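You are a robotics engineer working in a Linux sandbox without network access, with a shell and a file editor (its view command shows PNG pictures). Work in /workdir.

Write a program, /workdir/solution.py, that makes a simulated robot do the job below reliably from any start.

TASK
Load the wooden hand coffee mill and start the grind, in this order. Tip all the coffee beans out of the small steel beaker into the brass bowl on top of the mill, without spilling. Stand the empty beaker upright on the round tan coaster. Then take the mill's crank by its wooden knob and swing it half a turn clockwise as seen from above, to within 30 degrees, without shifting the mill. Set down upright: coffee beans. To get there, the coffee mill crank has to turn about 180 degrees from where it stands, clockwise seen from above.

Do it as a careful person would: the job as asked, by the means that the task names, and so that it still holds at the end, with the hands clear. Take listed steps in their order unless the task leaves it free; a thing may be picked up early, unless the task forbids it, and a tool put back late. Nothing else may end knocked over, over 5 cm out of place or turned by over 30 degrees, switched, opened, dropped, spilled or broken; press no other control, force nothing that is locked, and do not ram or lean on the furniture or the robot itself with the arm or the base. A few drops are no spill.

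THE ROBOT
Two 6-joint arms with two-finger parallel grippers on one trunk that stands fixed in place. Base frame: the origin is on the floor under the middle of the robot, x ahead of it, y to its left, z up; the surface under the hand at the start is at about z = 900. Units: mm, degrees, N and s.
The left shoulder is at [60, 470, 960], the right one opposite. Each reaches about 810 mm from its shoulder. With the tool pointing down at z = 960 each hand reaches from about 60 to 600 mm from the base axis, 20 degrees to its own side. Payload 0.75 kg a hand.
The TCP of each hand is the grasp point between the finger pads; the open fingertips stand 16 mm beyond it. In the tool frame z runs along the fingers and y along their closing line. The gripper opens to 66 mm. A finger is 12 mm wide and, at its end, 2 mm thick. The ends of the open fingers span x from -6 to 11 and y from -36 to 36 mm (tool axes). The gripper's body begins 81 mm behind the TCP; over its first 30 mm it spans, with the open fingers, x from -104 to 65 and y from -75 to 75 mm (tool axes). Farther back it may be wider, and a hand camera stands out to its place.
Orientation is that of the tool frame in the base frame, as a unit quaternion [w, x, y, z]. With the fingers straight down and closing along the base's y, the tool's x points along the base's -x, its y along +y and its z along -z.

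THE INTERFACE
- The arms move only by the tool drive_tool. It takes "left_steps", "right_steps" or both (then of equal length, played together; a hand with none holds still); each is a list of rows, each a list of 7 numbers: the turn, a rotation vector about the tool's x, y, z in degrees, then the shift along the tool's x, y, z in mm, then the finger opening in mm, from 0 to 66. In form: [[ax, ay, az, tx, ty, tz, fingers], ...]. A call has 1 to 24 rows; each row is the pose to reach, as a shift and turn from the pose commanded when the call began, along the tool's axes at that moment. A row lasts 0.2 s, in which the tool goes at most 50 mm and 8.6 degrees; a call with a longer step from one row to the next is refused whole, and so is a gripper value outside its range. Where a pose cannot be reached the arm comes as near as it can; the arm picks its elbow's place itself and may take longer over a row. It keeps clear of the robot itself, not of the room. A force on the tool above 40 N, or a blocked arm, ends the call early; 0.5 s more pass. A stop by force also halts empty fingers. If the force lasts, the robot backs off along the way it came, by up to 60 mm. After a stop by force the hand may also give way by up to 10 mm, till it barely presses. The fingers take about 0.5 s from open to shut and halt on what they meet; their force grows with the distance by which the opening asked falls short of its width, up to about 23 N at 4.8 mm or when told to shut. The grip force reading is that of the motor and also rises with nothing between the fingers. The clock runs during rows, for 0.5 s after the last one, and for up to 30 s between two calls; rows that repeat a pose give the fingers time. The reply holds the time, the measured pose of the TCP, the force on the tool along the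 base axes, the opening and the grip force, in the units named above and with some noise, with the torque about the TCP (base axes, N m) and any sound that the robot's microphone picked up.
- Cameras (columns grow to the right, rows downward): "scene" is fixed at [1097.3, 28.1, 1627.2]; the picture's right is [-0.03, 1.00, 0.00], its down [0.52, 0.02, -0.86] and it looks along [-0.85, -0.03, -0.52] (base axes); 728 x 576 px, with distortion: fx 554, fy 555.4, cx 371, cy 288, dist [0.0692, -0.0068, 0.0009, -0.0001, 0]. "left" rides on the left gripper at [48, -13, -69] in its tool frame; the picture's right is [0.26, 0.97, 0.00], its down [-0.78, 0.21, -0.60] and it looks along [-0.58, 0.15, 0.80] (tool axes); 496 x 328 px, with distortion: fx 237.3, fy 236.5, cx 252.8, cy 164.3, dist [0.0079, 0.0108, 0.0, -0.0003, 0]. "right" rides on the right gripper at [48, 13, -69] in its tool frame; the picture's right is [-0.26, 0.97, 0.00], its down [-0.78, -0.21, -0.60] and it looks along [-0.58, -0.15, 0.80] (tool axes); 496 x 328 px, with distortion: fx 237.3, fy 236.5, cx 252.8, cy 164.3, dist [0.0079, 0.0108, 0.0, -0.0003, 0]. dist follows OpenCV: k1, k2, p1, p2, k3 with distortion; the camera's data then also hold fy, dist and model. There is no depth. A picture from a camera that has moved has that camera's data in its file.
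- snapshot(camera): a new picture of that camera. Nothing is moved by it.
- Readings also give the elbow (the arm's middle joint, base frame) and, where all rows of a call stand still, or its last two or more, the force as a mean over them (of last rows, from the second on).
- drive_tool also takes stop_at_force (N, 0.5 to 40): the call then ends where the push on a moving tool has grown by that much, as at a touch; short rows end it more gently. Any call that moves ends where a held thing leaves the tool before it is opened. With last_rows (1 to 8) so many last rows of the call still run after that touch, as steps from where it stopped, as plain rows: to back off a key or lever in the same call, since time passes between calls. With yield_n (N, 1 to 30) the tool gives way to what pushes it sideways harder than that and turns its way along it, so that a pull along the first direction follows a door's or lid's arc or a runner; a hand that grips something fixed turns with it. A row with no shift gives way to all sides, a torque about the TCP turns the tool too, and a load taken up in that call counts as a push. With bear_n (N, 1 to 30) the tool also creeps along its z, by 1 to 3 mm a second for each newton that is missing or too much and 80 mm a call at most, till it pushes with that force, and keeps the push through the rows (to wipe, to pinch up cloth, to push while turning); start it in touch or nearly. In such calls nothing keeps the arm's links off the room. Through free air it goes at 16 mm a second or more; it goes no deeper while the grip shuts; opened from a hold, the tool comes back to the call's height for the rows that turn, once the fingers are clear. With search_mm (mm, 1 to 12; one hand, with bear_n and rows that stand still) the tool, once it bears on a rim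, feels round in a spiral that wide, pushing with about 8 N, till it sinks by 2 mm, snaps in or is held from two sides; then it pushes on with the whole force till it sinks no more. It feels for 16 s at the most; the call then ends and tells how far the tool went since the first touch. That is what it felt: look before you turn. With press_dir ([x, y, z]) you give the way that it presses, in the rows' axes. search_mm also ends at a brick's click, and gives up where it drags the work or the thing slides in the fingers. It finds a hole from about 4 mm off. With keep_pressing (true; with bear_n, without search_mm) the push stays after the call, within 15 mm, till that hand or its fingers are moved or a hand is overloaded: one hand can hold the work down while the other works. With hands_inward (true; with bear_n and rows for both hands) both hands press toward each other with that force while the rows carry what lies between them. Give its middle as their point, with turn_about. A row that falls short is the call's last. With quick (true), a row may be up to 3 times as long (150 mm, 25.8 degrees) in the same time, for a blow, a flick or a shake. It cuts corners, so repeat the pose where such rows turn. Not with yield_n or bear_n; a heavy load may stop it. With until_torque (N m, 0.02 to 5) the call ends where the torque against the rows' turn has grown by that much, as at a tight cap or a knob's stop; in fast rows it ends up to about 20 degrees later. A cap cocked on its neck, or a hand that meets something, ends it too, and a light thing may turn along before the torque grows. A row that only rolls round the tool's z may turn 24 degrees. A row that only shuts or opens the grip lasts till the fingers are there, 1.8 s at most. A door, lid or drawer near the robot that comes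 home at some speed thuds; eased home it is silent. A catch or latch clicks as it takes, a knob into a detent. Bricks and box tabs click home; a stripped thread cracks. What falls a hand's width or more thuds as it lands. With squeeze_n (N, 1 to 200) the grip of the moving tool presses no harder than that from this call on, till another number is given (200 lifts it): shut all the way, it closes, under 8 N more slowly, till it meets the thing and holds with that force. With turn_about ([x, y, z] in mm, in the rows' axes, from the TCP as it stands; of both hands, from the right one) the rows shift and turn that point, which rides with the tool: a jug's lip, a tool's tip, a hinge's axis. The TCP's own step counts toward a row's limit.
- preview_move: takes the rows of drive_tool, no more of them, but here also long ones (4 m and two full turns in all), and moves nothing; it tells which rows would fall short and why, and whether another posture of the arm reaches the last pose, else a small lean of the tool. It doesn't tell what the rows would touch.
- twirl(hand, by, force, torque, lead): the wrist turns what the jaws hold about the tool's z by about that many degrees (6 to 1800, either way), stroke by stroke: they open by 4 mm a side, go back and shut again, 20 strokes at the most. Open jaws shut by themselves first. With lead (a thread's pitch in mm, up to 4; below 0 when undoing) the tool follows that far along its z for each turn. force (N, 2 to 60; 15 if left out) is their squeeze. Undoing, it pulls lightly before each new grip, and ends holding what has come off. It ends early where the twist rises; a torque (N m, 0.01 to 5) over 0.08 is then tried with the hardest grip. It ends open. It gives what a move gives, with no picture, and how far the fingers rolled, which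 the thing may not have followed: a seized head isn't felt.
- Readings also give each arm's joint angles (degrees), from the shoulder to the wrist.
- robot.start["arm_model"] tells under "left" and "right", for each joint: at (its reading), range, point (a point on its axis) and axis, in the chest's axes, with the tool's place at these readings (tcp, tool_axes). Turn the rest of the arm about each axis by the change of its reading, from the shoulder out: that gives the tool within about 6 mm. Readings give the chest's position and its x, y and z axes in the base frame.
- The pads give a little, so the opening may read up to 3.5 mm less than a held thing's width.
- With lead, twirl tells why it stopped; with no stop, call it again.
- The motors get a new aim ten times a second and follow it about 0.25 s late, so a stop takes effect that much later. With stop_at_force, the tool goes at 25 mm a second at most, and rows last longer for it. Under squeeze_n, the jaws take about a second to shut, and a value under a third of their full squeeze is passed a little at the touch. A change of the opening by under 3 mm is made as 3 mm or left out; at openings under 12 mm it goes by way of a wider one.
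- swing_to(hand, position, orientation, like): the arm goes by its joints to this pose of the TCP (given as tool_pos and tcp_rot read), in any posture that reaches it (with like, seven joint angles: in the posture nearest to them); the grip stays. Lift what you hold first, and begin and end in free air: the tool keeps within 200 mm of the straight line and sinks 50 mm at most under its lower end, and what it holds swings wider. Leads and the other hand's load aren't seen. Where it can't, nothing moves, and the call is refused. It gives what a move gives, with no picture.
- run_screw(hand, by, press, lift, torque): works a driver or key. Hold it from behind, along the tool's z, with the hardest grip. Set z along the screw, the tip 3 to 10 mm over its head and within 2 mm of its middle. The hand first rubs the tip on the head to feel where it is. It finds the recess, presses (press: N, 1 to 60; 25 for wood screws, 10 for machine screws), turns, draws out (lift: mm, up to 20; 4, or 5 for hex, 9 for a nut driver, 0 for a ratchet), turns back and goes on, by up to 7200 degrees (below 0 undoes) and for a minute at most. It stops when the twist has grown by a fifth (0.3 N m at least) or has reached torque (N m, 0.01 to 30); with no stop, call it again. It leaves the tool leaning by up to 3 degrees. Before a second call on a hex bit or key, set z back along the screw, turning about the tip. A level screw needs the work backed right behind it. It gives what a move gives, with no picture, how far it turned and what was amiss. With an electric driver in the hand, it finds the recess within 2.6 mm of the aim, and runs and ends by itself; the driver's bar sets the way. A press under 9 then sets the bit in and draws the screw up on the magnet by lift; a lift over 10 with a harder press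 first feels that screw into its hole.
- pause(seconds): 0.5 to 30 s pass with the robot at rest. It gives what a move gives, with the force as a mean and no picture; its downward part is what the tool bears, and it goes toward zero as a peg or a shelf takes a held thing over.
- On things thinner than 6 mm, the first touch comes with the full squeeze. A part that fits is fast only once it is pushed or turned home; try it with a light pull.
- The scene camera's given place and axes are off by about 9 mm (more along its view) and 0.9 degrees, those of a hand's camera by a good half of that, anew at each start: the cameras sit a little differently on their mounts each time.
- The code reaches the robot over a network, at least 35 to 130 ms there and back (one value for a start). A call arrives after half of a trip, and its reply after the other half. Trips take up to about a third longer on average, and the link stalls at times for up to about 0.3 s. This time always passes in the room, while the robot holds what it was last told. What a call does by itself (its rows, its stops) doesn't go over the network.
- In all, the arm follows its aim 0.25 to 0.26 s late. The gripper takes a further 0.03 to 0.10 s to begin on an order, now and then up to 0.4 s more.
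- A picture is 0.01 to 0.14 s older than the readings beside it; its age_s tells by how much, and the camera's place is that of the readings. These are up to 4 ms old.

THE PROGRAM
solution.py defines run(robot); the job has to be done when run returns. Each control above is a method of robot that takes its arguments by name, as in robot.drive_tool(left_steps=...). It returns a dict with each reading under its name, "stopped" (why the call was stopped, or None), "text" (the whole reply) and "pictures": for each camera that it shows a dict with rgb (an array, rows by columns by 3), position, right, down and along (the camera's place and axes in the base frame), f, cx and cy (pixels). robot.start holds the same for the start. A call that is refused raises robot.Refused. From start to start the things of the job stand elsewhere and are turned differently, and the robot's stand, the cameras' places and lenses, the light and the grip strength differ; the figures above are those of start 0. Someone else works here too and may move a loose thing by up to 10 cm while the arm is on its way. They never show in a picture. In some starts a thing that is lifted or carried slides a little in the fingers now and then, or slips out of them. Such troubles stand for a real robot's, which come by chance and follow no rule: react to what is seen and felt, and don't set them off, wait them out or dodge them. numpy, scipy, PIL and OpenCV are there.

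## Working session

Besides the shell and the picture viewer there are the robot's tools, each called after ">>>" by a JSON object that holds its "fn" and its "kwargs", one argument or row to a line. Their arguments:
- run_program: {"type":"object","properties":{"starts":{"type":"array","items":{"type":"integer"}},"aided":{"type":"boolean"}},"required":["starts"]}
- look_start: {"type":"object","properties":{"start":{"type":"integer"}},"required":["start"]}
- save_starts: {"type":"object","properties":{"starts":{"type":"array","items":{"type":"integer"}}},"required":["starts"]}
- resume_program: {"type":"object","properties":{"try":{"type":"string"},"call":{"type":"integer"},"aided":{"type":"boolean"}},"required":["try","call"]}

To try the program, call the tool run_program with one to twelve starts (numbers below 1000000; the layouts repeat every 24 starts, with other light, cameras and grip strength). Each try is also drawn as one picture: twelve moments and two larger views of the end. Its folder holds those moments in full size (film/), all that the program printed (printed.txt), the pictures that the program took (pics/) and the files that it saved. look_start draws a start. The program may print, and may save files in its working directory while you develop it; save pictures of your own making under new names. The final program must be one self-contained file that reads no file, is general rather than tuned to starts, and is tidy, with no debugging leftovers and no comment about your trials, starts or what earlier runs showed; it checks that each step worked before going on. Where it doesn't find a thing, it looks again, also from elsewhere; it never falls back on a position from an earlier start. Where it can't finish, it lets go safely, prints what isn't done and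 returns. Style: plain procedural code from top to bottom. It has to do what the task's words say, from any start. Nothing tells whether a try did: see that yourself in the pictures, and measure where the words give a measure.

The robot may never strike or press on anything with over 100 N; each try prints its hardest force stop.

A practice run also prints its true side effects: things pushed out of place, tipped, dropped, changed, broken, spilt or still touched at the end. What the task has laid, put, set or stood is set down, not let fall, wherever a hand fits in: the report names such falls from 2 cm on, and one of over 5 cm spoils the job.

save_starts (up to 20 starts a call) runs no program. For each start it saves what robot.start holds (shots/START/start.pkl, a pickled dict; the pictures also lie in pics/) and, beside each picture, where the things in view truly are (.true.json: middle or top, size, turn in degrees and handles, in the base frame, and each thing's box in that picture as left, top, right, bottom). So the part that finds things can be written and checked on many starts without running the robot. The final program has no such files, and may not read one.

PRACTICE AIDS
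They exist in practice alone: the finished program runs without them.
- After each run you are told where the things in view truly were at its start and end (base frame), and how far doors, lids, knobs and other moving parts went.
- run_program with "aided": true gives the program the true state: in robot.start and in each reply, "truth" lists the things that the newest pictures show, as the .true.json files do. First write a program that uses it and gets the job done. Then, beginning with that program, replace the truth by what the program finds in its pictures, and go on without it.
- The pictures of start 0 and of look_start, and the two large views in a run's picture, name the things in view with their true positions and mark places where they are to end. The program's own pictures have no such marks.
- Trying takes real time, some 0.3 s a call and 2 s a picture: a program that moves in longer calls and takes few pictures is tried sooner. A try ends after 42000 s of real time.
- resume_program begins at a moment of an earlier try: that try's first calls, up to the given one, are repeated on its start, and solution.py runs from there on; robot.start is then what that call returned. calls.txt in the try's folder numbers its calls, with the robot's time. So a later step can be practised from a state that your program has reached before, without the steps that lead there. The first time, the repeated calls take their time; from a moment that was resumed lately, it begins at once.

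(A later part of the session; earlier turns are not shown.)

```bash
cd /workdir && wc -l src/*.py && cat src/a_head.py src/b_motion.py
```

```text
  305 src/a_head.py
  164 src/b_motion.py
  458 src/c_vision.py
  156 src/d_look.py
  448 src/e_job.py
 1531 total
"""Load the hand coffee mill and start the grind.

The beaker, the mill and the coaster are found by fitting their outlines to the pictures. One Kalman
filter holds their places together with the errors of the joints and the cameras, so every picture
also calibrates the robot. Units: mm, degrees, N and s; rotations are 3 x 3 matrices.
"""
from contextlib import suppress
from types import SimpleNamespace

import cv2
import numpy as np
from scipy.spatial.distance import cdist
from scipy.spatial.transform import Rotation

HANDS = ("left", "right")
OTHER = {"left": "right", "right": "left"}
X, Y, Z = np.eye(3)
TABLE = 900.0

# The arms.
SHOULDER = {"left": np.array([60.0, 470.0, 960.0]), "right": np.array([60.0, -470.0, 960.0])}
UPPER_ARM = np.array([59.55, 0.0, 300.0])
FOREARM, HAND_LENGTH, OPEN = 300.0, 199.7, 66.0
JOINT_SIGN = {"left": np.array([-1, 1, 1, -1, 1, -1]), "right": np.ones(6)}
JOINT_LOW = np.array([-120, -75, 20, -150, -98, -170])
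JOINT_HIGH = np.array([120, 66, 164, 150, 120, 170])
FINGER_BALLS = [(4, 2, 11, 6), (3, 5, 0, 9), (2, 9, -15, 13), (0, 14, -33, 18), (0, 19, -55, 24)]
BODY_BALLS = [(8, -54, -98, 25), (8, -18, -98, 25), (8, 18, -98, 25), (8, 54, -98, 25), (48, -12, -77, 17),
              (48, 12, -77, 17), (36, 0, -100, 27), (-79, -8, -113, 26), (-79, 8, -113, 26), (-48, 0, -118, 24),
              (0, 0, -135, 38), (0, 0, -170, 38), (0, 0, -205, 42)]

# The things, each with its origin in the middle of its foot; the crank's is in the middle of its knob.
# A solid is (kind, r0, z0, r1, z1): a square box or a cone from radius r0 at z0 to r1 at z1. A cone names its sharp ends.
CUP_HEIGHT, CUP_RIM, CUP_FOOT = 85.0, 31.0, 26.0
BOWL_TOP, BOWL_RIM = 160.8, 56.3
CRANK_LENGTH, CRANK_TOP, KNOB_RADIUS, KNOB_MIDDLE, KNOB_TOP = 70.0, 199.5, 12.0, 224.0, 244.0
COASTER_RADIUS, COASTER_HEIGHT = 46.5, 7.0
SOLIDS = {
    "mill": [("box", 64.7, 0, 64.7, 9.7), ("box", 57.7, 9.7, 57.7, 85.3), ("box", 61.8, 85.3, 61.8, 95.7),
             ("cone", 27.2, 100.8, 50.8, 124.2), ("cone", 50.8, 124.2, 53.8, 158)],
    "crank": [("cone foot", 7.5, -20, KNOB_RADIUS, -18), ("cone", KNOB_RADIUS, -18, KNOB_RADIUS, 17),
              ("cone top", KNOB_RADIUS, 18, 7.5, 20)],
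    "cup": [("cone foot", CUP_FOOT, 0, CUP_RIM - 0.2, CUP_HEIGHT - 1)],
    "coaster": [("cone", COASTER_RADIUS, 0, COASTER_RADIUS, COASTER_HEIGHT)],
}
RIMS = {"mill": (BOWL_RIM, BOWL_TOP, 1.65), "cup": (CUP_RIM - 0.8, CUP_HEIGHT - 0.6, 0.8)}

# The filter's state, with each part's standard deviation before the first picture.
PRIOR = {
    "left joints": [1.0, 0.6, 0.7, 2.2, 1.8, 4.0], "right joints": [1.0, 0.6, 0.7, 2.2, 1.8, 4.0],
    "left lens": [0.4] * 3, "right lens": [0.4] * 3, "scene lens": [0.7] * 3 + [10.0] * 3,
    "mill": [30.0, 30.0, 10.0], "bridge": [0.0], "crank": [10.0], "cup": [30.0, 30.0, 1.0], "coaster": [30.0, 30.0],
    "grasp": [2.0] * 6,
}
ENDS = np.cumsum([len(sigma) for sigma in PRIOR.values()])
AT = {name: slice(end - len(PRIOR[name]), end) for name, end in zip(PRIOR, ENDS)}
JOINT_DRIFT = np.array([0.08, 0.08, 0.08, 0.3, 0.3, 0.4])
JOINT_PLAY = np.array([0.25, 0.04, 0.04, 0.2, 0.1, 0.2])
GOOD_FIT = {"mill": 0.45, "crank": 0.55, "cup": 0.58, "coaster": 0.55}
WORK_AREA = np.array([220.0, -540.0]), np.array([660.0, 440.0])
MIDDLE = {"mill": 130.0, "crank": 0.0, "cup": 55.0, "coaster": 45.0}

# The pour: by the beaker's tilt, how far its lip is from the mill's axis and how high over the bowl's rim.
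POUR_TILT = [0, 30, 50, 65, 80, 95, 130]
POUR_RADIUS = [110, 85, 55, 38, 33, 32, 35]
POUR_HEIGHT = [50, 42, 34, 25, 15, 10, 9]
GRIP_HEIGHT, GRIP_WIDTH, KNOB_GRIP, KNOB_SQUEEZE = 47.0, 55.0, 232.0, 2.0


class Stuck(Exception):
    """A step cannot be done."""


class Stopped(Stuck):
    """The robot ended a move early."""


# ---------------------------------------------------------------- geometry

def unit(v):
    return v / np.maximum(np.linalg.norm(v, axis=-1, keepdims=True), 1e-9)


def turn(vector):
    """The rotation matrices of rotation vectors in degrees."""
    vector = np.asarray(vector, float)
    return Rotation.from_rotvec(np.radians(vector).reshape(-1, 3)).as_matrix().reshape(vector.shape + (3,))


def about(axis, angle):
    return turn(np.asarray(angle, float)[..., None] * axis)


def turn_vector(rot):
    return np.degrees(Rotation.from_matrix(rot.reshape(-1, 3, 3)).as_rotvec()).reshape(rot.shape[:-1])


def inverse(rot):
    return np.swapaxes(rot, -1, -2)


def apply(rot, v):
    return (rot @ np.asarray(v, float)[..., None])[..., 0]


def wrap(angle):
    return (angle + 180) % 360 - 180


def azimuth(v):
    return np.degrees(np.arctan2(v[..., 1], v[..., 0]))


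def toward(angle):
    """Level unit vectors at these azimuths."""
    a = np.radians(angle)
    return np.stack([np.cos(a), np.sin(a), 0 * a], -1)


def pointing(heading, pitch, roll=0.0):
    """The tool's rotation with its fingers along a heading, pitched down and rolled."""
    return about(Z, heading) @ about(Y, 90 + np.asarray(pitch)) @ about(Z, roll)


def grid(*axes):
    """All combinations of the given values, as one flat array for each axis."""
    return [a.ravel().astype(float) for a in np.meshgrid(*axes, indexing="ij")]


# ---------------------------------------------------------------- the arms' kinematics

def forward(hand, q):
    """TCP, tool rotation, elbow and wrist for joint angles of shape (..., 6)."""
    q = np.moveaxis(np.asarray(q, float), -1, 0)
    upper = about(Z, q[0]) @ about(Y, q[1])
    fore = upper @ about(Y, q[2] - 90)
    rot = fore @ about(X, q[3]) @ about(Y, q[4]) @ about(X, q[5]) @ about(Y, 90)
    elbow = SHOULDER[hand] + upper @ UPPER_ARM
    wrist = elbow + fore[..., 0] * FOREARM
    return wrist + rot[..., 2] * HAND_LENGTH, rot, elbow, wrist


def joints_for(hand, pos, rot):
    """Joint angles for tool poses, with the forearm rolled by 90 degrees at most; NaN out of reach."""
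    wrist = pos - rot[..., 2] * HAND_LENGTH - SHOULDER[hand]
    span, upper = np.linalg.norm(wrist, axis=-1), np.linalg.norm(UPPER_ARM)
    rise = np.degrees(np.arcsin(wrist[..., 2] / span))
    at_shoulder, at_wrist = (np.degrees(np.arccos(np.clip((a * a + span ** 2 - b * b) / (2 * a * span), -1, 1)))
                             for a, b in ((upper, FOREARM), (FOREARM, upper)))
    waist = azimuth(wrist)
    shoulder = np.degrees(np.arctan2(UPPER_ARM[2], UPPER_ARM[0])) - rise - at_shoulder
    elbow = 90 - rise + at_wrist - shoulder
    rest = inverse(about(Z, waist) @ about(Y, shoulder + elbow - 90)) @ rot @ about(Y, -90)
    side = np.where(rest[..., 2, 0] > 0, -1, 1)
    bend = side * np.degrees(np.arccos(np.clip(rest[..., 0, 0], -1, 1)))
    twist = np.degrees(np.arctan2(side * rest[..., 1, 0], -side * rest[..., 2, 0] + 1e-7))
    rest = inverse(about(X, twist) @ about(Y, bend)) @ rest
    roll = np.degrees(np.arctan2(rest[..., 2, 1], rest[..., 1, 1]))
    q = np.stack([waist, shoulder, elbow, twist, bend, roll], -1)
    return np.where((span < upper + FOREARM - 4)[..., None], q, np.nan)


def nearest_wrist(q, like):
    """Of the two wrist postures that give the same pose, the one nearer to `like`."""
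    flipped = np.concatenate([q[..., :3], wrap(q[..., 3:4] + 180), -q[..., 4:5], wrap(q[..., 5:] + 180)], -1)
    nearer = (np.abs(flipped - like).sum(-1) < np.abs(q - like).sum(-1)) & (np.abs(flipped[..., 3]) < JOINT_HIGH[3])
    return np.where(nearer[..., None], flipped, q)


def joint_path(hand, pos, rot, like=None):
    """Continuous joint angles along tool paths of shape (..., steps); NaN where they leave the joints' range."""
    q = joints_for(hand, pos, rot)
    for k in range(q.shape[-2]):
        like = q[..., k, :] = q[..., k, :] if like is None else nearest_wrist(q[..., k, :], like)
    return np.where(((q >= JOINT_LOW) & (q <= JOINT_HIGH)).all(-1, keepdims=True), q, np.nan)


def read_joints(reply, hand):
    return np.delete(np.array(reply[f"{hand}_joint angles"], float), 2) * JOINT_SIGN[hand]


def read_pose(reply, hand):
    quaternion = np.roll(np.array(reply[f"{hand}_tcp_rot"], float), -1)
    return np.array(reply[f"{hand}_tool_pos"], float), Rotation.from_quat(quaternion).as_matrix()


def tool_pose(w, hand, x=None):
    """Where the tool truly is: its reading, corrected by the joints' errors."""
    x = w.x if x is None else x
    q = read_joints(w.reply, hand)
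    pos, rot = read_pose(w.reply, hand)
    (read_pos, true_pos), (read_rot, true_rot), _, _ = forward(hand, [q, q + x[AT[f"{hand} joints"]]])
    return pos + true_pos - read_pos, true_rot @ read_rot.T @ rot


def true_joints(w, hand):
    return read_joints(w.reply, hand) + w.x[AT[f"{hand} joints"]]


def cup_in_tool(w, x=None):
    """The held beaker's foot and rotation in the tool's frame."""
    error = (w.x if x is None else x)[AT["grasp"]]
    pos, rot = w.grasp
    return turn(error[:3]) @ pos + error[3:], turn(error[:3]) @ rot


def thing_pose(w, name, x=None):
    """A thing's origin and rotation in the base frame."""
    x = w.x if x is None else x
    if name == "cup" and w.holder:
        pos, rot = tool_pose(w, w.holder, x)
        foot, lean = cup_in_tool(w, x)
        return pos + rot @ foot, rot @ lean
    if name == "cup":
        return x[AT["cup"]] + TABLE * Z, np.eye(3)
    if name == "coaster":
        return np.r_[x[AT["coaster"]], TABLE], np.eye(3)
    foot, rot = np.r_[x[AT["mill"]][:2], TABLE], about(Z, x[AT[name]][-1])
    return foot + (name == "crank") * rot @ [CRANK_LENGTH, 0, KNOB_MIDDLE], rot


# ---------------------------------------------------------------- clearance

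def arm_balls(hand, q, width):
    """Centres and radii of balls that cover the gripper and the forearm."""
    fingers = [(x, side * (y + width / 2), z, r) for x, y, z, r in FINGER_BALLS for side in (-1, 1)]
    local = np.array(fingers + BODY_BALLS, float)
    pos, rot, elbow, wrist = forward(hand, q)
    share = np.linspace(0.2, 1, 5)[:, None]
    forearm = wrist[..., None, :] + share * (elbow - wrist)[..., None, :]
    centres = np.concatenate([pos[..., None, :] + local[:, :3] @ inverse(rot), forearm], -2)
    return centres, np.r_[local[:, 3], np.full(5, 36.0)]


def cup_points():
    height, angle = grid(np.linspace(0, CUP_HEIGHT, 5), np.arange(0, 360, 24))
    radius = CUP_FOOT + (CUP_RIM - CUP_FOOT) * height / CUP_HEIGHT
    return toward(angle) * radius[:, None] + height[:, None] * Z


def to_post(points, foot, radius, height):
    side = np.hypot(points[..., 0] - foot[0], points[..., 1] - foot[1]) - radius
    above = points[..., 2] - foot[2] - height
    return np.hypot(np.maximum(side, 0), np.maximum(above, 0)) + np.minimum(np.maximum(side, above), 0)


def to_rod(points, a, b, radius):
    along = np.clip(((points - a) * (b - a)).sum(-1) / ((b - a) ** 2).sum(-1), 0, 1)
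    return np.linalg.norm(points - a - along[..., None] * (b - a), axis=-1) - radius


def to_things(w, points, skip=()):
    """Distance from points to the table, the things on it, and the clutter that may stand beyond them."""
    gaps = [np.full(points.shape[:-1], 300.0)]
    if "table" not in skip:
        gaps.append(points[..., 2] - TABLE)
    if "mill" in w.known:
        foot, rot = thing_pose(w, "mill")
        corner = np.abs((points - foot) @ rot) - [65, 65, 97]
        gaps.append(np.linalg.norm(np.maximum(corner, 0), axis=-1) + np.minimum(corner.max(-1), 0))
        gaps.append(to_post(points, foot, BOWL_RIM + 2, BOWL_TOP + 2))
        gaps.append(to_post(points, foot, 8, CRANK_TOP + 1))
        if "crank" in w.known:
            bridge = foot + 176 * Z
            gaps.append(to_rod(points, bridge, bridge + 48 * toward(w.x[AT["mill"]][2] + w.x[AT["bridge"]][0]), 8))
            if "crank" not in skip:
                knob = thing_pose(w, "crank")[0]
                gaps.append(to_rod(points, foot + 196 * Z, knob - 28 * Z, 7))
                gaps.append(to_rod(points, knob - 19 * Z, knob + 12 * Z, KNOB_RADIUS + 1))
        else:
            gaps.append(to_post(points, foot, CRANK_LENGTH + KNOB_RADIUS, KNOB_TOP))
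    if "cup" in w.known and not w.holder and "cup" not in skip:
        gaps.append(to_post(points, thing_pose(w, "cup")[0], CUP_RIM, CUP_HEIGHT))
    if "unseen" not in skip:
        # Until a thing is found it may be anywhere; beyond the work there may be jugs and taller appliances.
        for name, height in (("mill", KNOB_TOP), ("cup", CUP_HEIGHT)):
            if name not in w.known:
                gaps.append(np.maximum(points[..., 2] - TABLE - height, 230 - points[..., 0]))
        for beyond, height in ((660, 180), (760, 500)):
            gaps.append(np.maximum(points[..., 2] - TABLE - height, beyond - points[..., 0]))
    return np.min(gaps, 0)


def clearance(w, hand, q, skip=()):
    """The least distance of an arm and its load from everything else; negative where q is NaN."""
    valid = ~np.isnan(q).any(-1)
    gap = np.full(valid.shape, -100.0)
    if not valid.any():
        return gap
    q = q[valid]
    centres, radii = arm_balls(hand, q, GRIP_WIDTH if w.holder == hand else OPEN)
    gaps = [to_things(w, centres, skip) - radii]
    if "other arm" not in skip:
        for posture in [true_joints(w, OTHER[hand]), *w.arms[OTHER[hand]].ahead]:
            others, sizes = arm_balls(OTHER[hand], posture, OPEN)
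            apart = cdist(centres.reshape(-1, 3), others) - sizes - 15
            gaps.append(apart.min(1).reshape(centres.shape[:-1]) - radii)
    gaps.append(to_post(centres, SHOULDER[hand], 70, 60)[:, :-5] - radii[:-5])
    if w.holder == hand:
        foot, lean = cup_in_tool(w)
        pos, rot, _, _ = forward(hand, q)
        gaps.append(to_things(w, pos[:, None] + (foot + cup_points() @ lean.T) @ inverse(rot), skip))
    gap[valid] = np.concatenate(gaps, -1).min(-1)
    return gap


# ---------------------------------------------------------------- moving

def friction_lag(hand, q, sense):
    """How far each joint stays above its command, by the way it last moved (sense from -1 to 1)."""
    reach = np.linalg.norm((forward(hand, q)[3] - SHOULDER[hand])[:2])
    rising = np.array([-0.12, -0.33 + 0.0014 * reach, -0.05, -0.3, -0.2, -0.3])
    falling = np.array([0.12, 0.2 + 0.005 * reach, 0.9, 0.3, 0.6, 0.3])
    return (rising * (1 + sense) + falling * (1 - sense)) / 2


def commanded_pose(w, hand, aim):
    """The pose to ask for so that the joints come to read `aim`."""
    arm = w.arms[hand]
    arm.sense = np.clip(arm.sense + (aim - arm.aim) / 0.12, -1, 1)
    arm.aim = aim
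    return forward(hand, aim - friction_lag(hand, aim, arm.sense))[:2]


def check_arrival(w, hand):
    """Raises if the move ended early, which leaves the joints free of friction, or if the beaker is lost."""
    arm, q = w.arms[hand], read_joints(w.reply, hand)
    if abs(q[3] - arm.aim[3]) > 20:
        # With the wrist nearly straight, the robot chooses the forearm's roll itself.
        arm.aim = np.r_[arm.aim[:3], q[3:]]
    if w.reply["stopped"]:
        arm.aim, arm.sense = q, np.zeros(6)
        arm.command = commanded_pose(w, hand, arm.aim)
        raise Stopped(w.reply["stopped"])
    if np.linalg.norm(read_pose(w.reply, hand)[0] - forward(hand, arm.aim)[0]) > 45:
        raise Stuck(f"the {hand} arm fell short")
    if w.holder == hand and arm.opening < OPEN and not holds_cup(w, hand):
        raise Stuck("the beaker slipped from the fingers")


def swing(w, hand, goal):
    """Moves by the joints, through free air, to true joint angles; in two halves if the robot refuses the whole."""
    arm, start = w.arms[hand], aimed_joints(w, hand)
    before = arm.aim, arm.sense
    pos, rot = commanded_pose(w, hand, goal - w.x[AT[f"{hand} joints"]])
    try:
        w.reply = w.robot.swing_to(hand=hand, position=pos.tolist(),
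                                   orientation=np.roll(Rotation.from_matrix(rot).as_quat(), 1).tolist(),
                                   like=np.insert(arm.aim * JOINT_SIGN[hand], 2, 0).tolist())
    except w.robot.Refused:
        arm.aim, arm.sense = before
        if np.abs(goal - start).max() < 10:
            raise Stuck(f"the {hand} arm cannot swing there")
        swing(w, hand, (start + goal) / 2)
        return swing(w, hand, goal)
    arm.command = pos, rot
    check_arrival(w, hand)


def drive(w, hand, poses, **options):
    """Sends tool poses, as the motors read them, and checks that they were played."""
    arm = w.arms[hand]
    for first in range(0, len(poses), 24):
        part, (origin, axes) = poses[first:first + 24], arm.command
        rows = [np.r_[turn_vector(axes.T @ rot), (pos - origin) @ axes, arm.opening].tolist() for pos, rot in part]
        w.reply = w.robot.drive_tool(**{f"{hand}_steps": rows}, **options)
        arm.command = part[-1]
        if w.reply["stopped"]:
            break
    check_arrival(w, hand)


def follow(w, hand, path, mm=22.0, degrees=5.0):
    """Moves through true joint angles, by at most so much in a row, allowing for the joints' errors and friction."""
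    arm, poses = w.arms[hand], []
    for goal in path - w.x[AT[f"{hand} joints"]]:
        pos, rot, _, _ = forward(hand, np.linspace(arm.aim, goal, 9))
        rows = 8 * max(np.linalg.norm(np.diff(pos, axis=0), axis=1).max() / mm,
                       np.linalg.norm(turn_vector(inverse(rot[:-1]) @ rot[1:]), axis=1).max() / degrees,
                       np.abs(goal - arm.aim).max() / 80)
        poses += [commanded_pose(w, hand, q) for q in np.linspace(arm.aim, goal, int(rows) + 2)[1:]]
    drive(w, hand, poses)


def aimed_joints(w, hand):
    return w.arms[hand].aim + w.x[AT[f"{hand} joints"]]


def glide(w, hand, pos, rot, **speed):
    """Moves the tool through true poses."""
    path = joint_path(hand, pos, np.broadcast_to(rot, pos.shape + (3,)), aimed_joints(w, hand))
    if np.isnan(path).any():
        raise Stuck(f"the {hand} arm cannot reach")
    follow(w, hand, path, **speed)


def shift(w, hand, offset, **speed):
    """Moves the tool along a straight line."""
    pos, rot, _, _ = forward(hand, aimed_joints(w, hand))
    steps = int(np.linalg.norm(offset) / 12) + 2
    glide(w, hand, np.linspace(pos, pos + offset, steps)[1:], rot, **speed)


def set_fingers(w, hand, opening, **options):
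    w.arms[hand].opening = opening
    drive(w, hand, [w.arms[hand].command] * 4, **options)
    return w.reply[f"{hand}_width"]


def detours(hand, q):
    """A posture itself, and the same raised, drawn back toward the shoulder and turned to point away from it."""
    pos, rot, _, _ = forward(hand, q)
    up, back, straighten = grid([0, 50, 120, 200, 280], [0, 70, 160], [0, 1])
    outward = unit((pos - SHOULDER[hand]) * [1, 1, 0])
    shifted = pos + up[:, None] * Z - back[:, None] * outward
    turned = about(Z, straighten * wrap(azimuth(outward) - azimuth(rot[:, 2]))) @ rot
    options = joint_path(hand, shifted[1:, None], turned[1:, None], q)[:, 0]
    return np.vstack([q, options[~np.isnan(options).any(1)]])


def leg_cost(w, hand, start, end, least):
    """The cost of straight legs in joint space: their length, more near things, endless under the least clearance."""
    start, end = np.broadcast_arrays(start, end)
    q = np.moveaxis(np.linspace(start, end, 18), 0, -2)
    gap = clearance(w, hand, q)
    pos, rot, _, _ = forward(hand, q)
    step = np.linalg.norm(np.diff(pos, axis=-2), axis=-1) + np.abs(end - start).sum(-1, keepdims=True) / 30
    cost = (step * (1 + (np.maximum(50 - np.minimum(gap[..., 1:], gap[..., :-1]), 0) / 12) ** 2)).sum(-1)
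    allowed = gap.min(-1) > least
    if w.holder == hand:
        upright = (rot @ cup_in_tool(w)[1])[..., 2, 2].min(-1)
        allowed &= (upright > 0.8) | w.emptied
        cost += 1500 * (1 - upright)
    return np.where(allowed, cost, np.inf)


def travel(w, hand, goal):
    """Moves to a posture along the cheapest way that keeps clear of everything."""
    start = aimed_joints(w, hand)
    if np.abs(goal - start).max() < 0.5:
        return
    least = min(12, clearance(w, hand, np.array([start, goal])).min() - 3)
    if not w.holder == hand and leg_cost(w, hand, start, goal, 45) < np.inf:
        path = [goal]
    else:
        first, last = detours(hand, start), detours(hand, goal)
        cost = (leg_cost(w, hand, start, first, least)[:, None] + leg_cost(w, hand, last, goal, least)
                + np.array([leg_cost(w, hand, q, last, least) for q in first]))
        if np.isinf(cost.min()):
            raise Stuck(f"the {hand} arm finds no free way")
        i, j = np.unravel_index(cost.argmin(), cost.shape)
        path = [first[i]] * int(i > 0) + [last[j]] * int(j > 0) + [goal]
    for q in path:
        swing(w, hand, q)


def awkwardness(q):
    """A penalty for joint paths of shape (n, steps, 6) with fast, cramped or stretched joints."""
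    q = np.nan_to_num(q)
    haste = np.maximum(np.abs(np.diff(q, axis=-2)).max((-1, -2), initial=0) - 12, 0)
    straight_wrist = np.maximum(15 - np.abs(q[..., 4]).min(-1), 0)
    cramped = np.maximum(12 - np.minimum(q - JOINT_LOW, JOINT_HIGH - q).min((-1, -2)), 0)
    stretched = np.interp(q[..., 2].min(-1), [24, 36, 50], [30, 6, 0])
    return 0.6 * haste + 0.3 * straight_wrist + 0.3 * cramped + stretched


def path_merit(w, hand, q, enough, skip=()):
    """Rates joint paths by their clearance, up to `enough`, and by their ease."""
    return np.minimum(clearance(w, hand, q, skip).min(-1), enough) - awkwardness(q)
```

```bash
cd /workdir && cat src/e_job.py
```

```text
# ---------------------------------------------------------------- the beaker

def corner_path(pos, rot, back, up):
    """Tool poses (..., steps) that come `back` mm along the fingers' line to `pos`, and then rise by `up`."""
    offsets = (np.r_[np.linspace(-back, 0, 6), np.zeros(4)][:, None] * rot[..., None, :, 2]
               + np.r_[np.zeros(5), np.linspace(0, up, 5)][:, None] * Z)
    return pos[..., None, :] + offsets, np.broadcast_to(rot[..., None, :, :], offsets.shape + (3,))


def best_at_table(w, hand, pos, rot, penalty):
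    """Of tool poses at a beaker that stands, the best one: its merit, its joint path in and up, and its rotation.

    The hand keeps to the robot's side of the beaker, since other things may stand beyond it.
    """
    q = joint_path(hand, *corner_path(pos, rot, 70, 55))
    centres, radii = arm_balls(hand, np.nan_to_num(q[:, :6]), OPEN)
    beyond = np.maximum((centres[..., 0] + radii).max((1, 2)) - np.maximum(pos[..., 0] + 50, 470), 0)
    merit = (path_merit(w, hand, q, 28, ("cup", "table", "other arm")) - penalty - 0.5 * beyond
             - 0.06 * np.abs(np.nan_to_num(q[..., 3])).max(1))
    best = merit.argmax()
    return SimpleNamespace(merit=merit[best], path=q[best], rot=rot[best])


def plan_grip(w, hand, foot):
    heading, pitch = grid(azimuth(foot - SHOULDER[hand]) + np.arange(-80, 81, 8), [23, 27, 33, 40])
    return best_at_table(w, hand, foot + GRIP_HEIGHT * Z, pointing(heading, pitch), 0.8 * (pitch - 23))


def plan_set_down(w, hand, foot):
    held, lean = cup_in_tool(w)
    rot = about(Z, azimuth(foot - SHOULDER[hand]) + np.arange(-80, 81, 5) - azimuth(lean[2])) @ lean.T
    swivel = np.linalg.norm(turn_vector(rot @ tool_pose(w, hand)[1].T), axis=1)
    return best_at_table(w, hand, foot - rot @ held, rot, 0.02 * swivel)


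def holds_cup(w, hand):
    return abs(w.reply[f"{hand}_width"] - GRIP_WIDTH) < 12


def check_hold(w):
    """Measures with the hand's own camera how the beaker has slid and turned in the fingers; tells if it is firm."""
    view, width = snapshot(w, w.holder), w.reply[f"{w.holder}_width"]
    (pos, rot), (foot, lean) = tool_pose(w, w.holder), w.grasp
    field, scores, errors = edge_field(view, 3), [], []
    for tip, down in zip(*grid(np.arange(-36, 37, 4), np.arange(-26, 60, 12))):
        slides = np.stack(grid(down + np.arange(0, 12, 2), [0], np.arange(-24, 34, 2)), 1)
        score = match(view, field, "cup", pos + (about(Y, tip) @ foot + slides) @ rot.T, rot @ about(Y, tip) @ lean)
        scores.append(score.max())
        errors.append(np.r_[tip * Y, slides[score.argmax()]])
    fits = [fit(w, view, "cup", *reset(w.x, w.cov, "grasp", errors[k], PRIOR["grasp"])) for k in np.argsort(scores)[-4:]]
    fits.append(fit(w, view, "cup", w.x, w.cov))
    merits = np.array([credit(each) * each.share ** 0.5 for each in fits]) + [0, 0, 0, 0, 0.05]
    if adopt(w, "cup", fits[merits.argmax()]):
        foot, lean = cup_in_tool(w)
        height = -foot @ lean[:, 2]
        w.firm, w.width = 25 < height < 66 and (foot + height * lean[:, 2])[2] < 10, width
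    elif abs(width - w.width) > 0.7:
        w.firm = False
    return w.firm


def set_down(w, foot):
    """Brings the held beaker upright over a place, lowers it until it stands, lets go and draws the hand back."""
    hand, axis = w.holder, thing_pose(w, "cup")[1][:, 2]
    rot = about(unit(np.cross(axis, Z)), np.degrees(np.arccos(min(axis[2], 1)))) @ tool_pose(w, hand)[1]
    pos = foot - rot @ cup_in_tool(w)[0]
    height = max(tool_pose(w, hand)[0][2] - pos[2], 20)
    glide(w, hand, (pos + height * Z)[None], rot, mm=8)
    held_up = 0
    while held_up < (4 if height < 8 else 8):
        if height < -22:
            raise Stuck("the beaker finds no ground")
        step = np.clip(height - 7, 3, 12)
        height -= step
        shift(w, hand, -step * Z, mm=max(step / 2, 2))
        held_up = read_pose(w.reply, hand)[0][2] - forward(hand, w.arms[hand].aim)[0][2]
    shift(w, hand, (held_up - 2) * Z, mm=2)
    place = thing_pose(w, "cup")[0]
    set_fingers(w, hand, OPEN)
    w.holder = None
    w.x, w.cov = reset(w.x, w.cov, "cup", [place[0], place[1], foot[2] - TABLE], [3, 3, 0.5])
    shift(w, hand, -70 * rot[:, 2], mm=8)


def pick_cup(w, hand):
    """Takes the beaker by its sides and lifts it; if it slides in the fingers, stands it down and takes it anew."""
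    for _ in range(8):
        observe(w, inspect(w, hand, "cup", 55, 240), "mill")
        foot = thing_pose(w, "cup")[0]
        plan = plan_grip(w, hand, foot)
        if plan.merit < -20:
            raise Stuck(f"the beaker is out of the {hand} hand's reach")
        travel(w, hand, plan.path[0])
        for steps in (slice(0, 3), slice(3, 6)):
            if not adopt(w, "cup", fit_nearby(w, snapshot(w, hand), "cup", 20)):
                break
            line = corner_path(thing_pose(w, "cup")[0] + GRIP_HEIGHT * Z, plan.rot, 70, 0)[0]
            glide(w, hand, line[steps], plan.rot, mm=8)
        else:
            w.width = set_fingers(w, hand, 0, squeeze_n=200)
            if abs(w.width - GRIP_WIDTH) < 4:
                pos, rot = tool_pose(w, hand)
                held = (thing_pose(w, "cup")[0] - pos) @ rot
                w.holder, w.firm, w.grasp = hand, True, (held - Y * (held + GRIP_HEIGHT * rot[2])[1], rot.T)
                w.x, w.cov = reset(w.x, w.cov, "grasp", 0, PRIOR["grasp"])
                shift(w, hand, 20 * Z, mm=6)
                shift(w, hand, 35 * Z, mm=10)
                if check_hold(w):
                    return
                set_down(w, foot)
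                continue
            set_fingers(w, hand, OPEN)
        follow(w, hand, plan.path[:1], mm=10)
    raise Stuck("the beaker cannot be picked up")


def take_cup(w):
    """Gets the beaker into the hand that reaches it best, unless one holds it already."""
    if not w.holder:
        foot = thing_pose(w, "cup")[0]
        hand = max(HANDS, key=lambda each: plan_grip(w, each, foot).merit - 0.03 * np.linalg.norm(foot - SHOULDER[each]))
        rest(w, OTHER[hand])
        pick_cup(w, hand)


def put_aside(w, taker):
    """Stands the held beaker on a free spot of the table where the hand `taker` can get it."""
    hand = w.holder
    spots = np.stack(grid([330, 365, 400], np.arange(-275, 276, 25), [TABLE]), 1)
    for name, room in (("mill", 145), ("coaster", 95)):
        spots = spots[np.linalg.norm(spots - thing_pose(w, name)[0], axis=1) > room]
    merits = [min(plan_set_down(w, hand, spot).merit, plan_grip(w, taker, spot).merit) for spot in spots]
    if max(merits) < -10:
        raise Stuck("there is no free spot for the beaker")
    spot = spots[np.argmax(merits - 0.02 * spots[:, 0] - 0.01 * np.linalg.norm(spots - thing_pose(w, "cup")[0], axis=1))]
    rest(w, OTHER[hand])
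    travel(w, hand, plan_set_down(w, hand, spot).path[-1])
    check_hold(w)
    set_down(w, spot)
    rest(w, hand)


def regrip(w, taker):
    """Takes the beaker anew, with the same hand or the other, by way of the table."""
    put_aside(w, taker)
    pick_cup(w, taker)


# ---------------------------------------------------------------- the pour

def pour_poses(w, side, swivel, lift, tilt):
    """Tool poses (..., tilts) that pour from one side of the bowl; `swivel` is the hand's angle round the beaker."""
    foot, lean = cup_in_tool(w)
    side, swivel, lift = (np.asarray(value, float)[..., None] for value in (side, swivel, lift))
    lip = (thing_pose(w, "mill")[0] + toward(side) * np.interp(tilt, POUR_TILT, POUR_RADIUS)[:, None]
           + (BOWL_TOP + lift + np.interp(tilt, POUR_TILT, POUR_HEIGHT))[..., None] * Z)
    cup = about(Z, side + 180) @ about(Y, tilt)
    rot = cup @ about(Z, -swivel - azimuth(lean[2])) @ lean.T
    return lip - apply(cup, [CUP_RIM, 0, CUP_HEIGHT]) - apply(rot, foot), rot


def plan_pour(w, hand):
    """The side, swivel and extra height for a pour that keeps clear of the mill, its bridge and its crank."""
    w = SimpleNamespace(**{**vars(w), "holder": hand})
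    mill = thing_pose(w, "mill")[0]
    side, swivel, lift = grid(azimuth(SHOULDER[hand] - mill) + np.arange(-120, 121, 10), np.arange(-110, 111, 10),
                              [0, 6, 12])
    q = joint_path(hand, *pour_poses(w, side, swivel, lift, np.linspace(0, POUR_TILT[-1], 11)))
    gap = clearance(w, hand, q, ("other arm",)).min(1)
    in_the_way = w.x[AT["mill"]][2] + w.x[AT["bridge"]][0], w.x[AT["crank"]][0]
    free = np.min([np.abs(wrap(side - angle)) for angle in in_the_way], 0)
    beyond = np.maximum(forward(hand, np.nan_to_num(q))[3][..., 0].max(1) - mill[0] + 50, 0)
    merit = (np.minimum(gap, 30) - 4 * np.maximum(5 - gap, 0) - awkwardness(q) - 1.2 * lift - 0.03 * beyond
             + 0.05 * free - 0.2 * np.maximum(65 - free, 0))
    best = merit.argmax()
    return SimpleNamespace(merit=merit[best], gap=gap[best], path=q[best], way=(side[best], swivel[best], lift[best]))


def tip(w, way, tilt, degrees):
    """Tilts the held beaker about its lip, from where it is to this tilt, by so many degrees in a row."""
    now = np.degrees(np.arccos(np.clip(thing_pose(w, "cup")[1][2, 2], -1, 1)))
    tilts = np.linspace(now, tilt, int(abs(tilt - now) / 5) + 2)[1:]
    glide(w, w.holder, *pour_poses(w, *way, tilts), degrees=degrees, mm=8)


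def in_line(w, view):
    """Measures the mill and the held beaker in one picture; tells whether the mill still stands where it was."""
    before = thing_pose(w, "mill")[0]
    seen = observe(w, view, "mill")
    adopt(w, "cup", fit_nearby(w, view, "cup", 15))
    if not seen or np.linalg.norm(thing_pose(w, "mill")[0] - before) > 15:
        w.known.discard("crank")
    return "crank" in w.known


def looks_empty(w, way):
    """Shows the inside of the beaker to the other hand's camera: black beans would stand out from the bright steel."""
    watcher = OTHER[w.holder]
    tip(w, way, 45, 4)
    view, (foot, rot) = snapshot(w, watcher), thing_pose(w, "cup")
    if unit(view.eye - foot) @ rot[:, 2] < 0.85:
        tip(w, way, 0, 5)
        view = look(w, watcher, thing_pose(w, "cup")[0] + CUP_HEIGHT * Z, 82, 220)
    adopt(w, "cup", fit_nearby(w, view, "cup", 15))
    (view.eye, view.rot), (foot, rot) = camera_pose(w, view), thing_pose(w, "cup")
    radius, angle = grid(np.arange(2, 25, 2), np.arange(0, 360, 6))
    mouth = foot + (radius[:, None] * toward(angle) + CUP_HEIGHT * Z) @ rot.T
    light = sample(view.image, project(view, mouth)).mean(-1)
    return np.mean(light < 0.2 * np.median(view.image)) < 0.01


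def still_clear(w, way, tilt):
    """Whether the beaker is firmly held, and the rest of the pour keeps clear of the mill as it now sits."""
    firm = check_hold(w)
    q = joint_path(w.holder, *pour_poses(w, *way, np.linspace(tilt, POUR_TILT[-1], 9)), aimed_joints(w, w.holder))
    return firm and clearance(w, w.holder, q, ("other arm",)).min() > -2


def pour(w, plan):
    """Tips the beans into the bowl while the other hand's camera watches; tells whether the beaker is empty."""
    hand, watcher, side = w.holder, OTHER[w.holder], plan.way[0]
    rest(w, watcher)
    travel(w, hand, plan.path[0])
    if not still_clear(w, plan.way, 0):
        return False
    w.arms[hand].ahead = plan.path
    view = look(w, watcher, thing_pose(w, "mill")[0] + BOWL_TOP * Z + 45 * toward(side), 52, 240, side)
    w.arms[hand].ahead = []
    if not in_line(w, view):
        return False
    try:
        for tilt in (45, 70, 82, 94, 108):
            tip(w, plan.way, tilt, 4 if tilt <= 70 else 1.2)
            if not still_clear(w, plan.way, tilt) or (tilt <= 70 and not in_line(w, snapshot(w, watcher))):
                return False
        tip(w, plan.way, POUR_TILT[-1], 1.5)
        check_hold(w)
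        return looks_empty(w, plan.way)
    finally:
        if holds_cup(w, hand):
            tip(w, plan.way, 0, 5)


def load_mill(w):
    """Picks up the beaker and empties it into the mill, with the hand that has more room for it."""
    for _ in range(8):
        survey(w)
        take_cup(w)
        if "crank" not in w.known:
            continue
        plan, other = (plan_pour(w, hand) for hand in (w.holder, OTHER[w.holder]))
        if other.gap > 2 and other.merit > plan.merit + 15:
            regrip(w, OTHER[w.holder])
        elif not w.firm or plan.gap < 2:
            regrip(w, w.holder)
        elif pour(w, plan):
            w.emptied = True
            return rest(w, OTHER[w.holder])
    raise Stuck("the beaker does not come empty")


# ---------------------------------------------------------------- the coaster

def on_coaster(w, within):
    """Looks whether the beaker stands upright on the coaster, at most so far from its middle."""
    if w.holder or np.linalg.norm(w.x[AT["cup"]][:2] - w.x[AT["coaster"]]) > COASTER_RADIUS:
        return False
    hand = "left" if w.x[AT["cup"]][1] > 0 else "right"
    rest(w, OTHER[hand])
    loosen(w, "coaster", 8)
    if not observe(w, inspect(w, hand, "cup", 65, 240), "coaster"):
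        observe(w, inspect(w, hand, "coaster", 80, 260), "cup")
    rest(w, hand)
    return np.linalg.norm(w.x[AT["cup"]][:2] - w.x[AT["coaster"]]) < within


def stand_on_coaster(w, within=13):
    """Stands the beaker on the coaster, unless it is seen to stand there."""
    for _ in range(8):
        survey(w)
        if on_coaster(w, within):
            return
        take_cup(w)
        hand, watcher = w.holder, OTHER[w.holder]
        top = thing_pose(w, "coaster")[0] + COASTER_HEIGHT * Z
        plan = plan_set_down(w, hand, top)
        if plan.merit < min(12, plan_set_down(w, watcher, top).merit):
            regrip(w, watcher)
            continue
        if plan.merit < -15:
            raise Stuck("the coaster is out of reach")
        rest(w, watcher)
        travel(w, hand, plan.path[-1])
        check_hold(w)
        loosen(w, "coaster", 8)
        adopt(w, "cup", fit_nearby(w, inspect(w, watcher, "coaster", 40, 260), "cup", 15))
        rest(w, watcher)
        if np.linalg.norm(thing_pose(w, "coaster")[0][:2] - top[:2]) < 25:
            set_down(w, thing_pose(w, "coaster")[0] + COASTER_HEIGHT * Z)
    raise Stuck("the beaker does not come to stand on the coaster")


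def keep_on_coaster(w):
    """Looks once more, and puts the beaker back if its foot no longer rests wholly on the coaster."""
    stand_on_coaster(w, COASTER_RADIUS - CUP_FOOT)


# ---------------------------------------------------------------- the crank

def crank_to_go(w):
    """How many degrees the crank has yet to turn clockwise on the mill."""
    return (w.x[AT["crank"]][0] - w.x[AT["mill"]][2] - w.crank_goal + 90) % 360 - 90


def pushing(w, heading, sweep):
    """1 for a stroke that pushes the knob along the fingers, -1 for one that pulls it, 0 for one that goes sideways."""
    return np.sign(sweep) * np.sin(np.radians(w.x[AT["crank"]][0] - sweep / 2 - heading))


def stroke_poses(w, heading, pitch, sweep, along):
    """Tool poses (..., steps) that come up to the knob, take it clockwise by `sweep` and draw back; and the knob's way.

    The knob is fixed to the crank, so the hand turns with it, by the share `along`; `heading` is its heading halfway.
    The hand bears a little down and outward, which keeps the mill on its feet. A pushed knob creeps toward the palm and
    a pulled one toward the tips, so it is taken at the other end of the pads.
    """
    share = np.r_[0, 0, np.linspace(0, 1, 9), 1, 1]
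    bearing = np.interp(share, [0, 0.125, 1], [0, 0.4, 1])[:, None]
    heading, pitch, sweep, along = (np.asarray(value, float)[..., None] for value in (heading, pitch, sweep, along))
    back = (np.r_[54, 26, np.zeros(9), 26, 54] + 8.5 + 3.5 * pushing(w, heading, sweep))[..., None]
    knob = thing_pose(w, "mill")[0] + (CRANK_LENGTH + 2 * bearing) * toward(w.x[AT["crank"]][0] - sweep * share)
    rot = pointing(heading - along * sweep * (share - 0.5), pitch + 0 * share)
    return knob + (KNOB_GRIP - 9 * bearing) * Z - back * rot[..., 2] - 3 * rot[..., 0], rot, knob


def plan_stroke(w, hand, failed):
    """One hand's best next stroke: a long one, sideways, clear of the mill, and unlike those that failed."""
    mill, to_go = thing_pose(w, "mill")[0], crank_to_go(w)
    sweeps = to_go / np.unique(np.ceil(abs(to_go) / np.array([66, 48, 36, 24])))
    heading, pitch, sweep, along = grid(azimuth(mill - SHOULDER[hand]) + np.arange(-70, 71, 7), np.arange(4, 56, 5),
                                        sweeps, [1, 0.7])
    pos, rot, knob = stroke_poses(w, heading, pitch, sweep, along)
    q = joint_path(hand, pos, rot)
    centres, radii = arm_balls(hand, np.nan_to_num(q), OPEN)
    over_crank = (to_rod(centres, mill + 196 * Z, knob[:, :, None] + 196 * Z, 7) - radii).min((1, 2))
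    alike = sum(np.exp(-((heading - each.way[0]) / 20) ** 2 - ((pitch - each.way[1]) / 12) ** 2)
                for each in failed if each.hand == hand)
    merit = (path_merit(w, hand, q, np.minimum(over_crank, 12), ("crank", "other arm"))
             - 3 * np.abs(pushing(w, heading, sweep)) - 4 * alike
             + np.abs(sweep) * (0.1 - 0.3 * (1 - along)) - 0.02 * np.abs(np.nan_to_num(q[..., 3])).max(1))
    best = merit.argmax()
    return SimpleNamespace(merit=merit[best], hand=hand, start=q[best, 0],
                           way=(heading[best], pitch[best], sweep[best], along[best]))


def stroke(w, plan):
    """Takes the knob, swings it by one stroke and lets go; does nothing if the knob is not where it is expected.

    The grip is light, so that the fingers slip on the knob before they drag the mill.
    """
    hand = plan.hand
    travel(w, hand, plan.start)
    for step in (1, 2):
        if not adopt(w, "crank", fit_nearby(w, snapshot(w, hand), "crank", 32)):
            return follow(w, hand, plan.start[None], mm=8)
        pos, rot, _ = stroke_poses(w, *plan.way)
        glide(w, hand, pos[step:step + 1], rot[step], mm=6)
    if abs(set_fingers(w, hand, 0, squeeze_n=KNOB_SQUEEZE) - 2 * KNOB_RADIUS) < 5:
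        with suppress(Stopped):
            glide(w, hand, pos[3:-2], rot[3:-2], mm=4, degrees=3)
        w.x, w.cov = reset(w.x, w.cov, "crank", azimuth(tool_pose(w, hand)[0] - thing_pose(w, "mill")[0]), [5])
    set_fingers(w, hand, OPEN)
    shift(w, hand, -55 * tool_pose(w, hand)[1][:, 2], mm=8)


def turn_crank(w):
    """Takes the crank by its knob half a turn clockwise, stroke by stroke, and measures how far it went."""
    survey(w)
    hand, tried, left_before = "left" if thing_pose(w, "mill")[0][1] > 0 else "right", [], np.inf
    for _ in range(18):
        rest(w, OTHER[hand])
        inspect_mill(w, hand)
        if -20 < crank_to_go(w) < 10:
            return rest(w, hand)
        if abs(crank_to_go(w)) < left_before - 10:
            tried, left_before = [], abs(crank_to_go(w))
        plan = max((plan_stroke(w, each, tried) for each in HANDS), key=lambda each: each.merit + 2.5 * (each.hand == hand))
        if plan.merit < -12:
            raise Stuck("the knob is out of reach")
        if plan.hand == hand:
            stroke(w, plan)
            tried.append(plan)
        hand = plan.hand
    raise Stuck("the crank does not follow the hand")


# ---------------------------------------------------------------- the job

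def begin(robot):
    """The program's knowledge of the world, before it has seen anything."""
    start = robot.start
    w = SimpleNamespace(robot=robot, reply=start, x=np.zeros(ENDS[-1]), known=set(), holder=None, grasp=None,
                        cov=np.diag(np.concatenate(list(PRIOR.values())) ** 2), pictured={}, mounts={}, arms={},
                        firm=False, width=OPEN, emptied=False, crank_goal=None)
    for hand in HANDS:
        q = w.pictured[hand] = read_joints(start, hand)
        w.mounts[hand] = find_mount(start["pictures"][hand], start, hand)
        w.arms[hand] = SimpleNamespace(command=read_pose(start, hand), aim=q, home=q, sense=np.zeros(6), ahead=[], opening=OPEN)
    return w


def recover(w):
    """After a mishap: notes whether the beaker is still held, and gets the free hands out of the way."""
    if w.holder and not holds_cup(w, w.holder):
        w.holder = None
        w.known.discard("cup")
    for hand in HANDS:
        w.arms[hand].ahead = []
        if hand != w.holder:
            if w.arms[hand].opening < OPEN:
                set_fingers(w, hand, OPEN)
            rest(w, hand)


def run(robot):
    w = begin(robot)
    steps = [(load_mill, "tip the beans into the mill"), (stand_on_coaster, "stand the beaker on the coaster"),
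             (turn_crank, "swing the crank half a turn"), (keep_on_coaster, "check that the beaker is still in place")]
    troubles = (Stuck, robot.Refused, ValueError, cv2.error)
    for _ in range(6):
        try:
            for hand in HANDS:
                calibrate(w, hand)
            recover(w)
            while steps:
                steps[0][0](w)
                steps.pop(0)
            print("Done: the beans are in the mill, the beaker stands on the coaster and the crank is turned.")
            return
        except troubles as trouble:
            print(f"Trouble while trying to {steps[0][1]}: {trouble}.")
    with suppress(*troubles):
        recover(w)
        if w.holder:
            put_aside(w, w.holder)
    print("Not done: " + "; ".join(words for _, words in steps) + ".")
```

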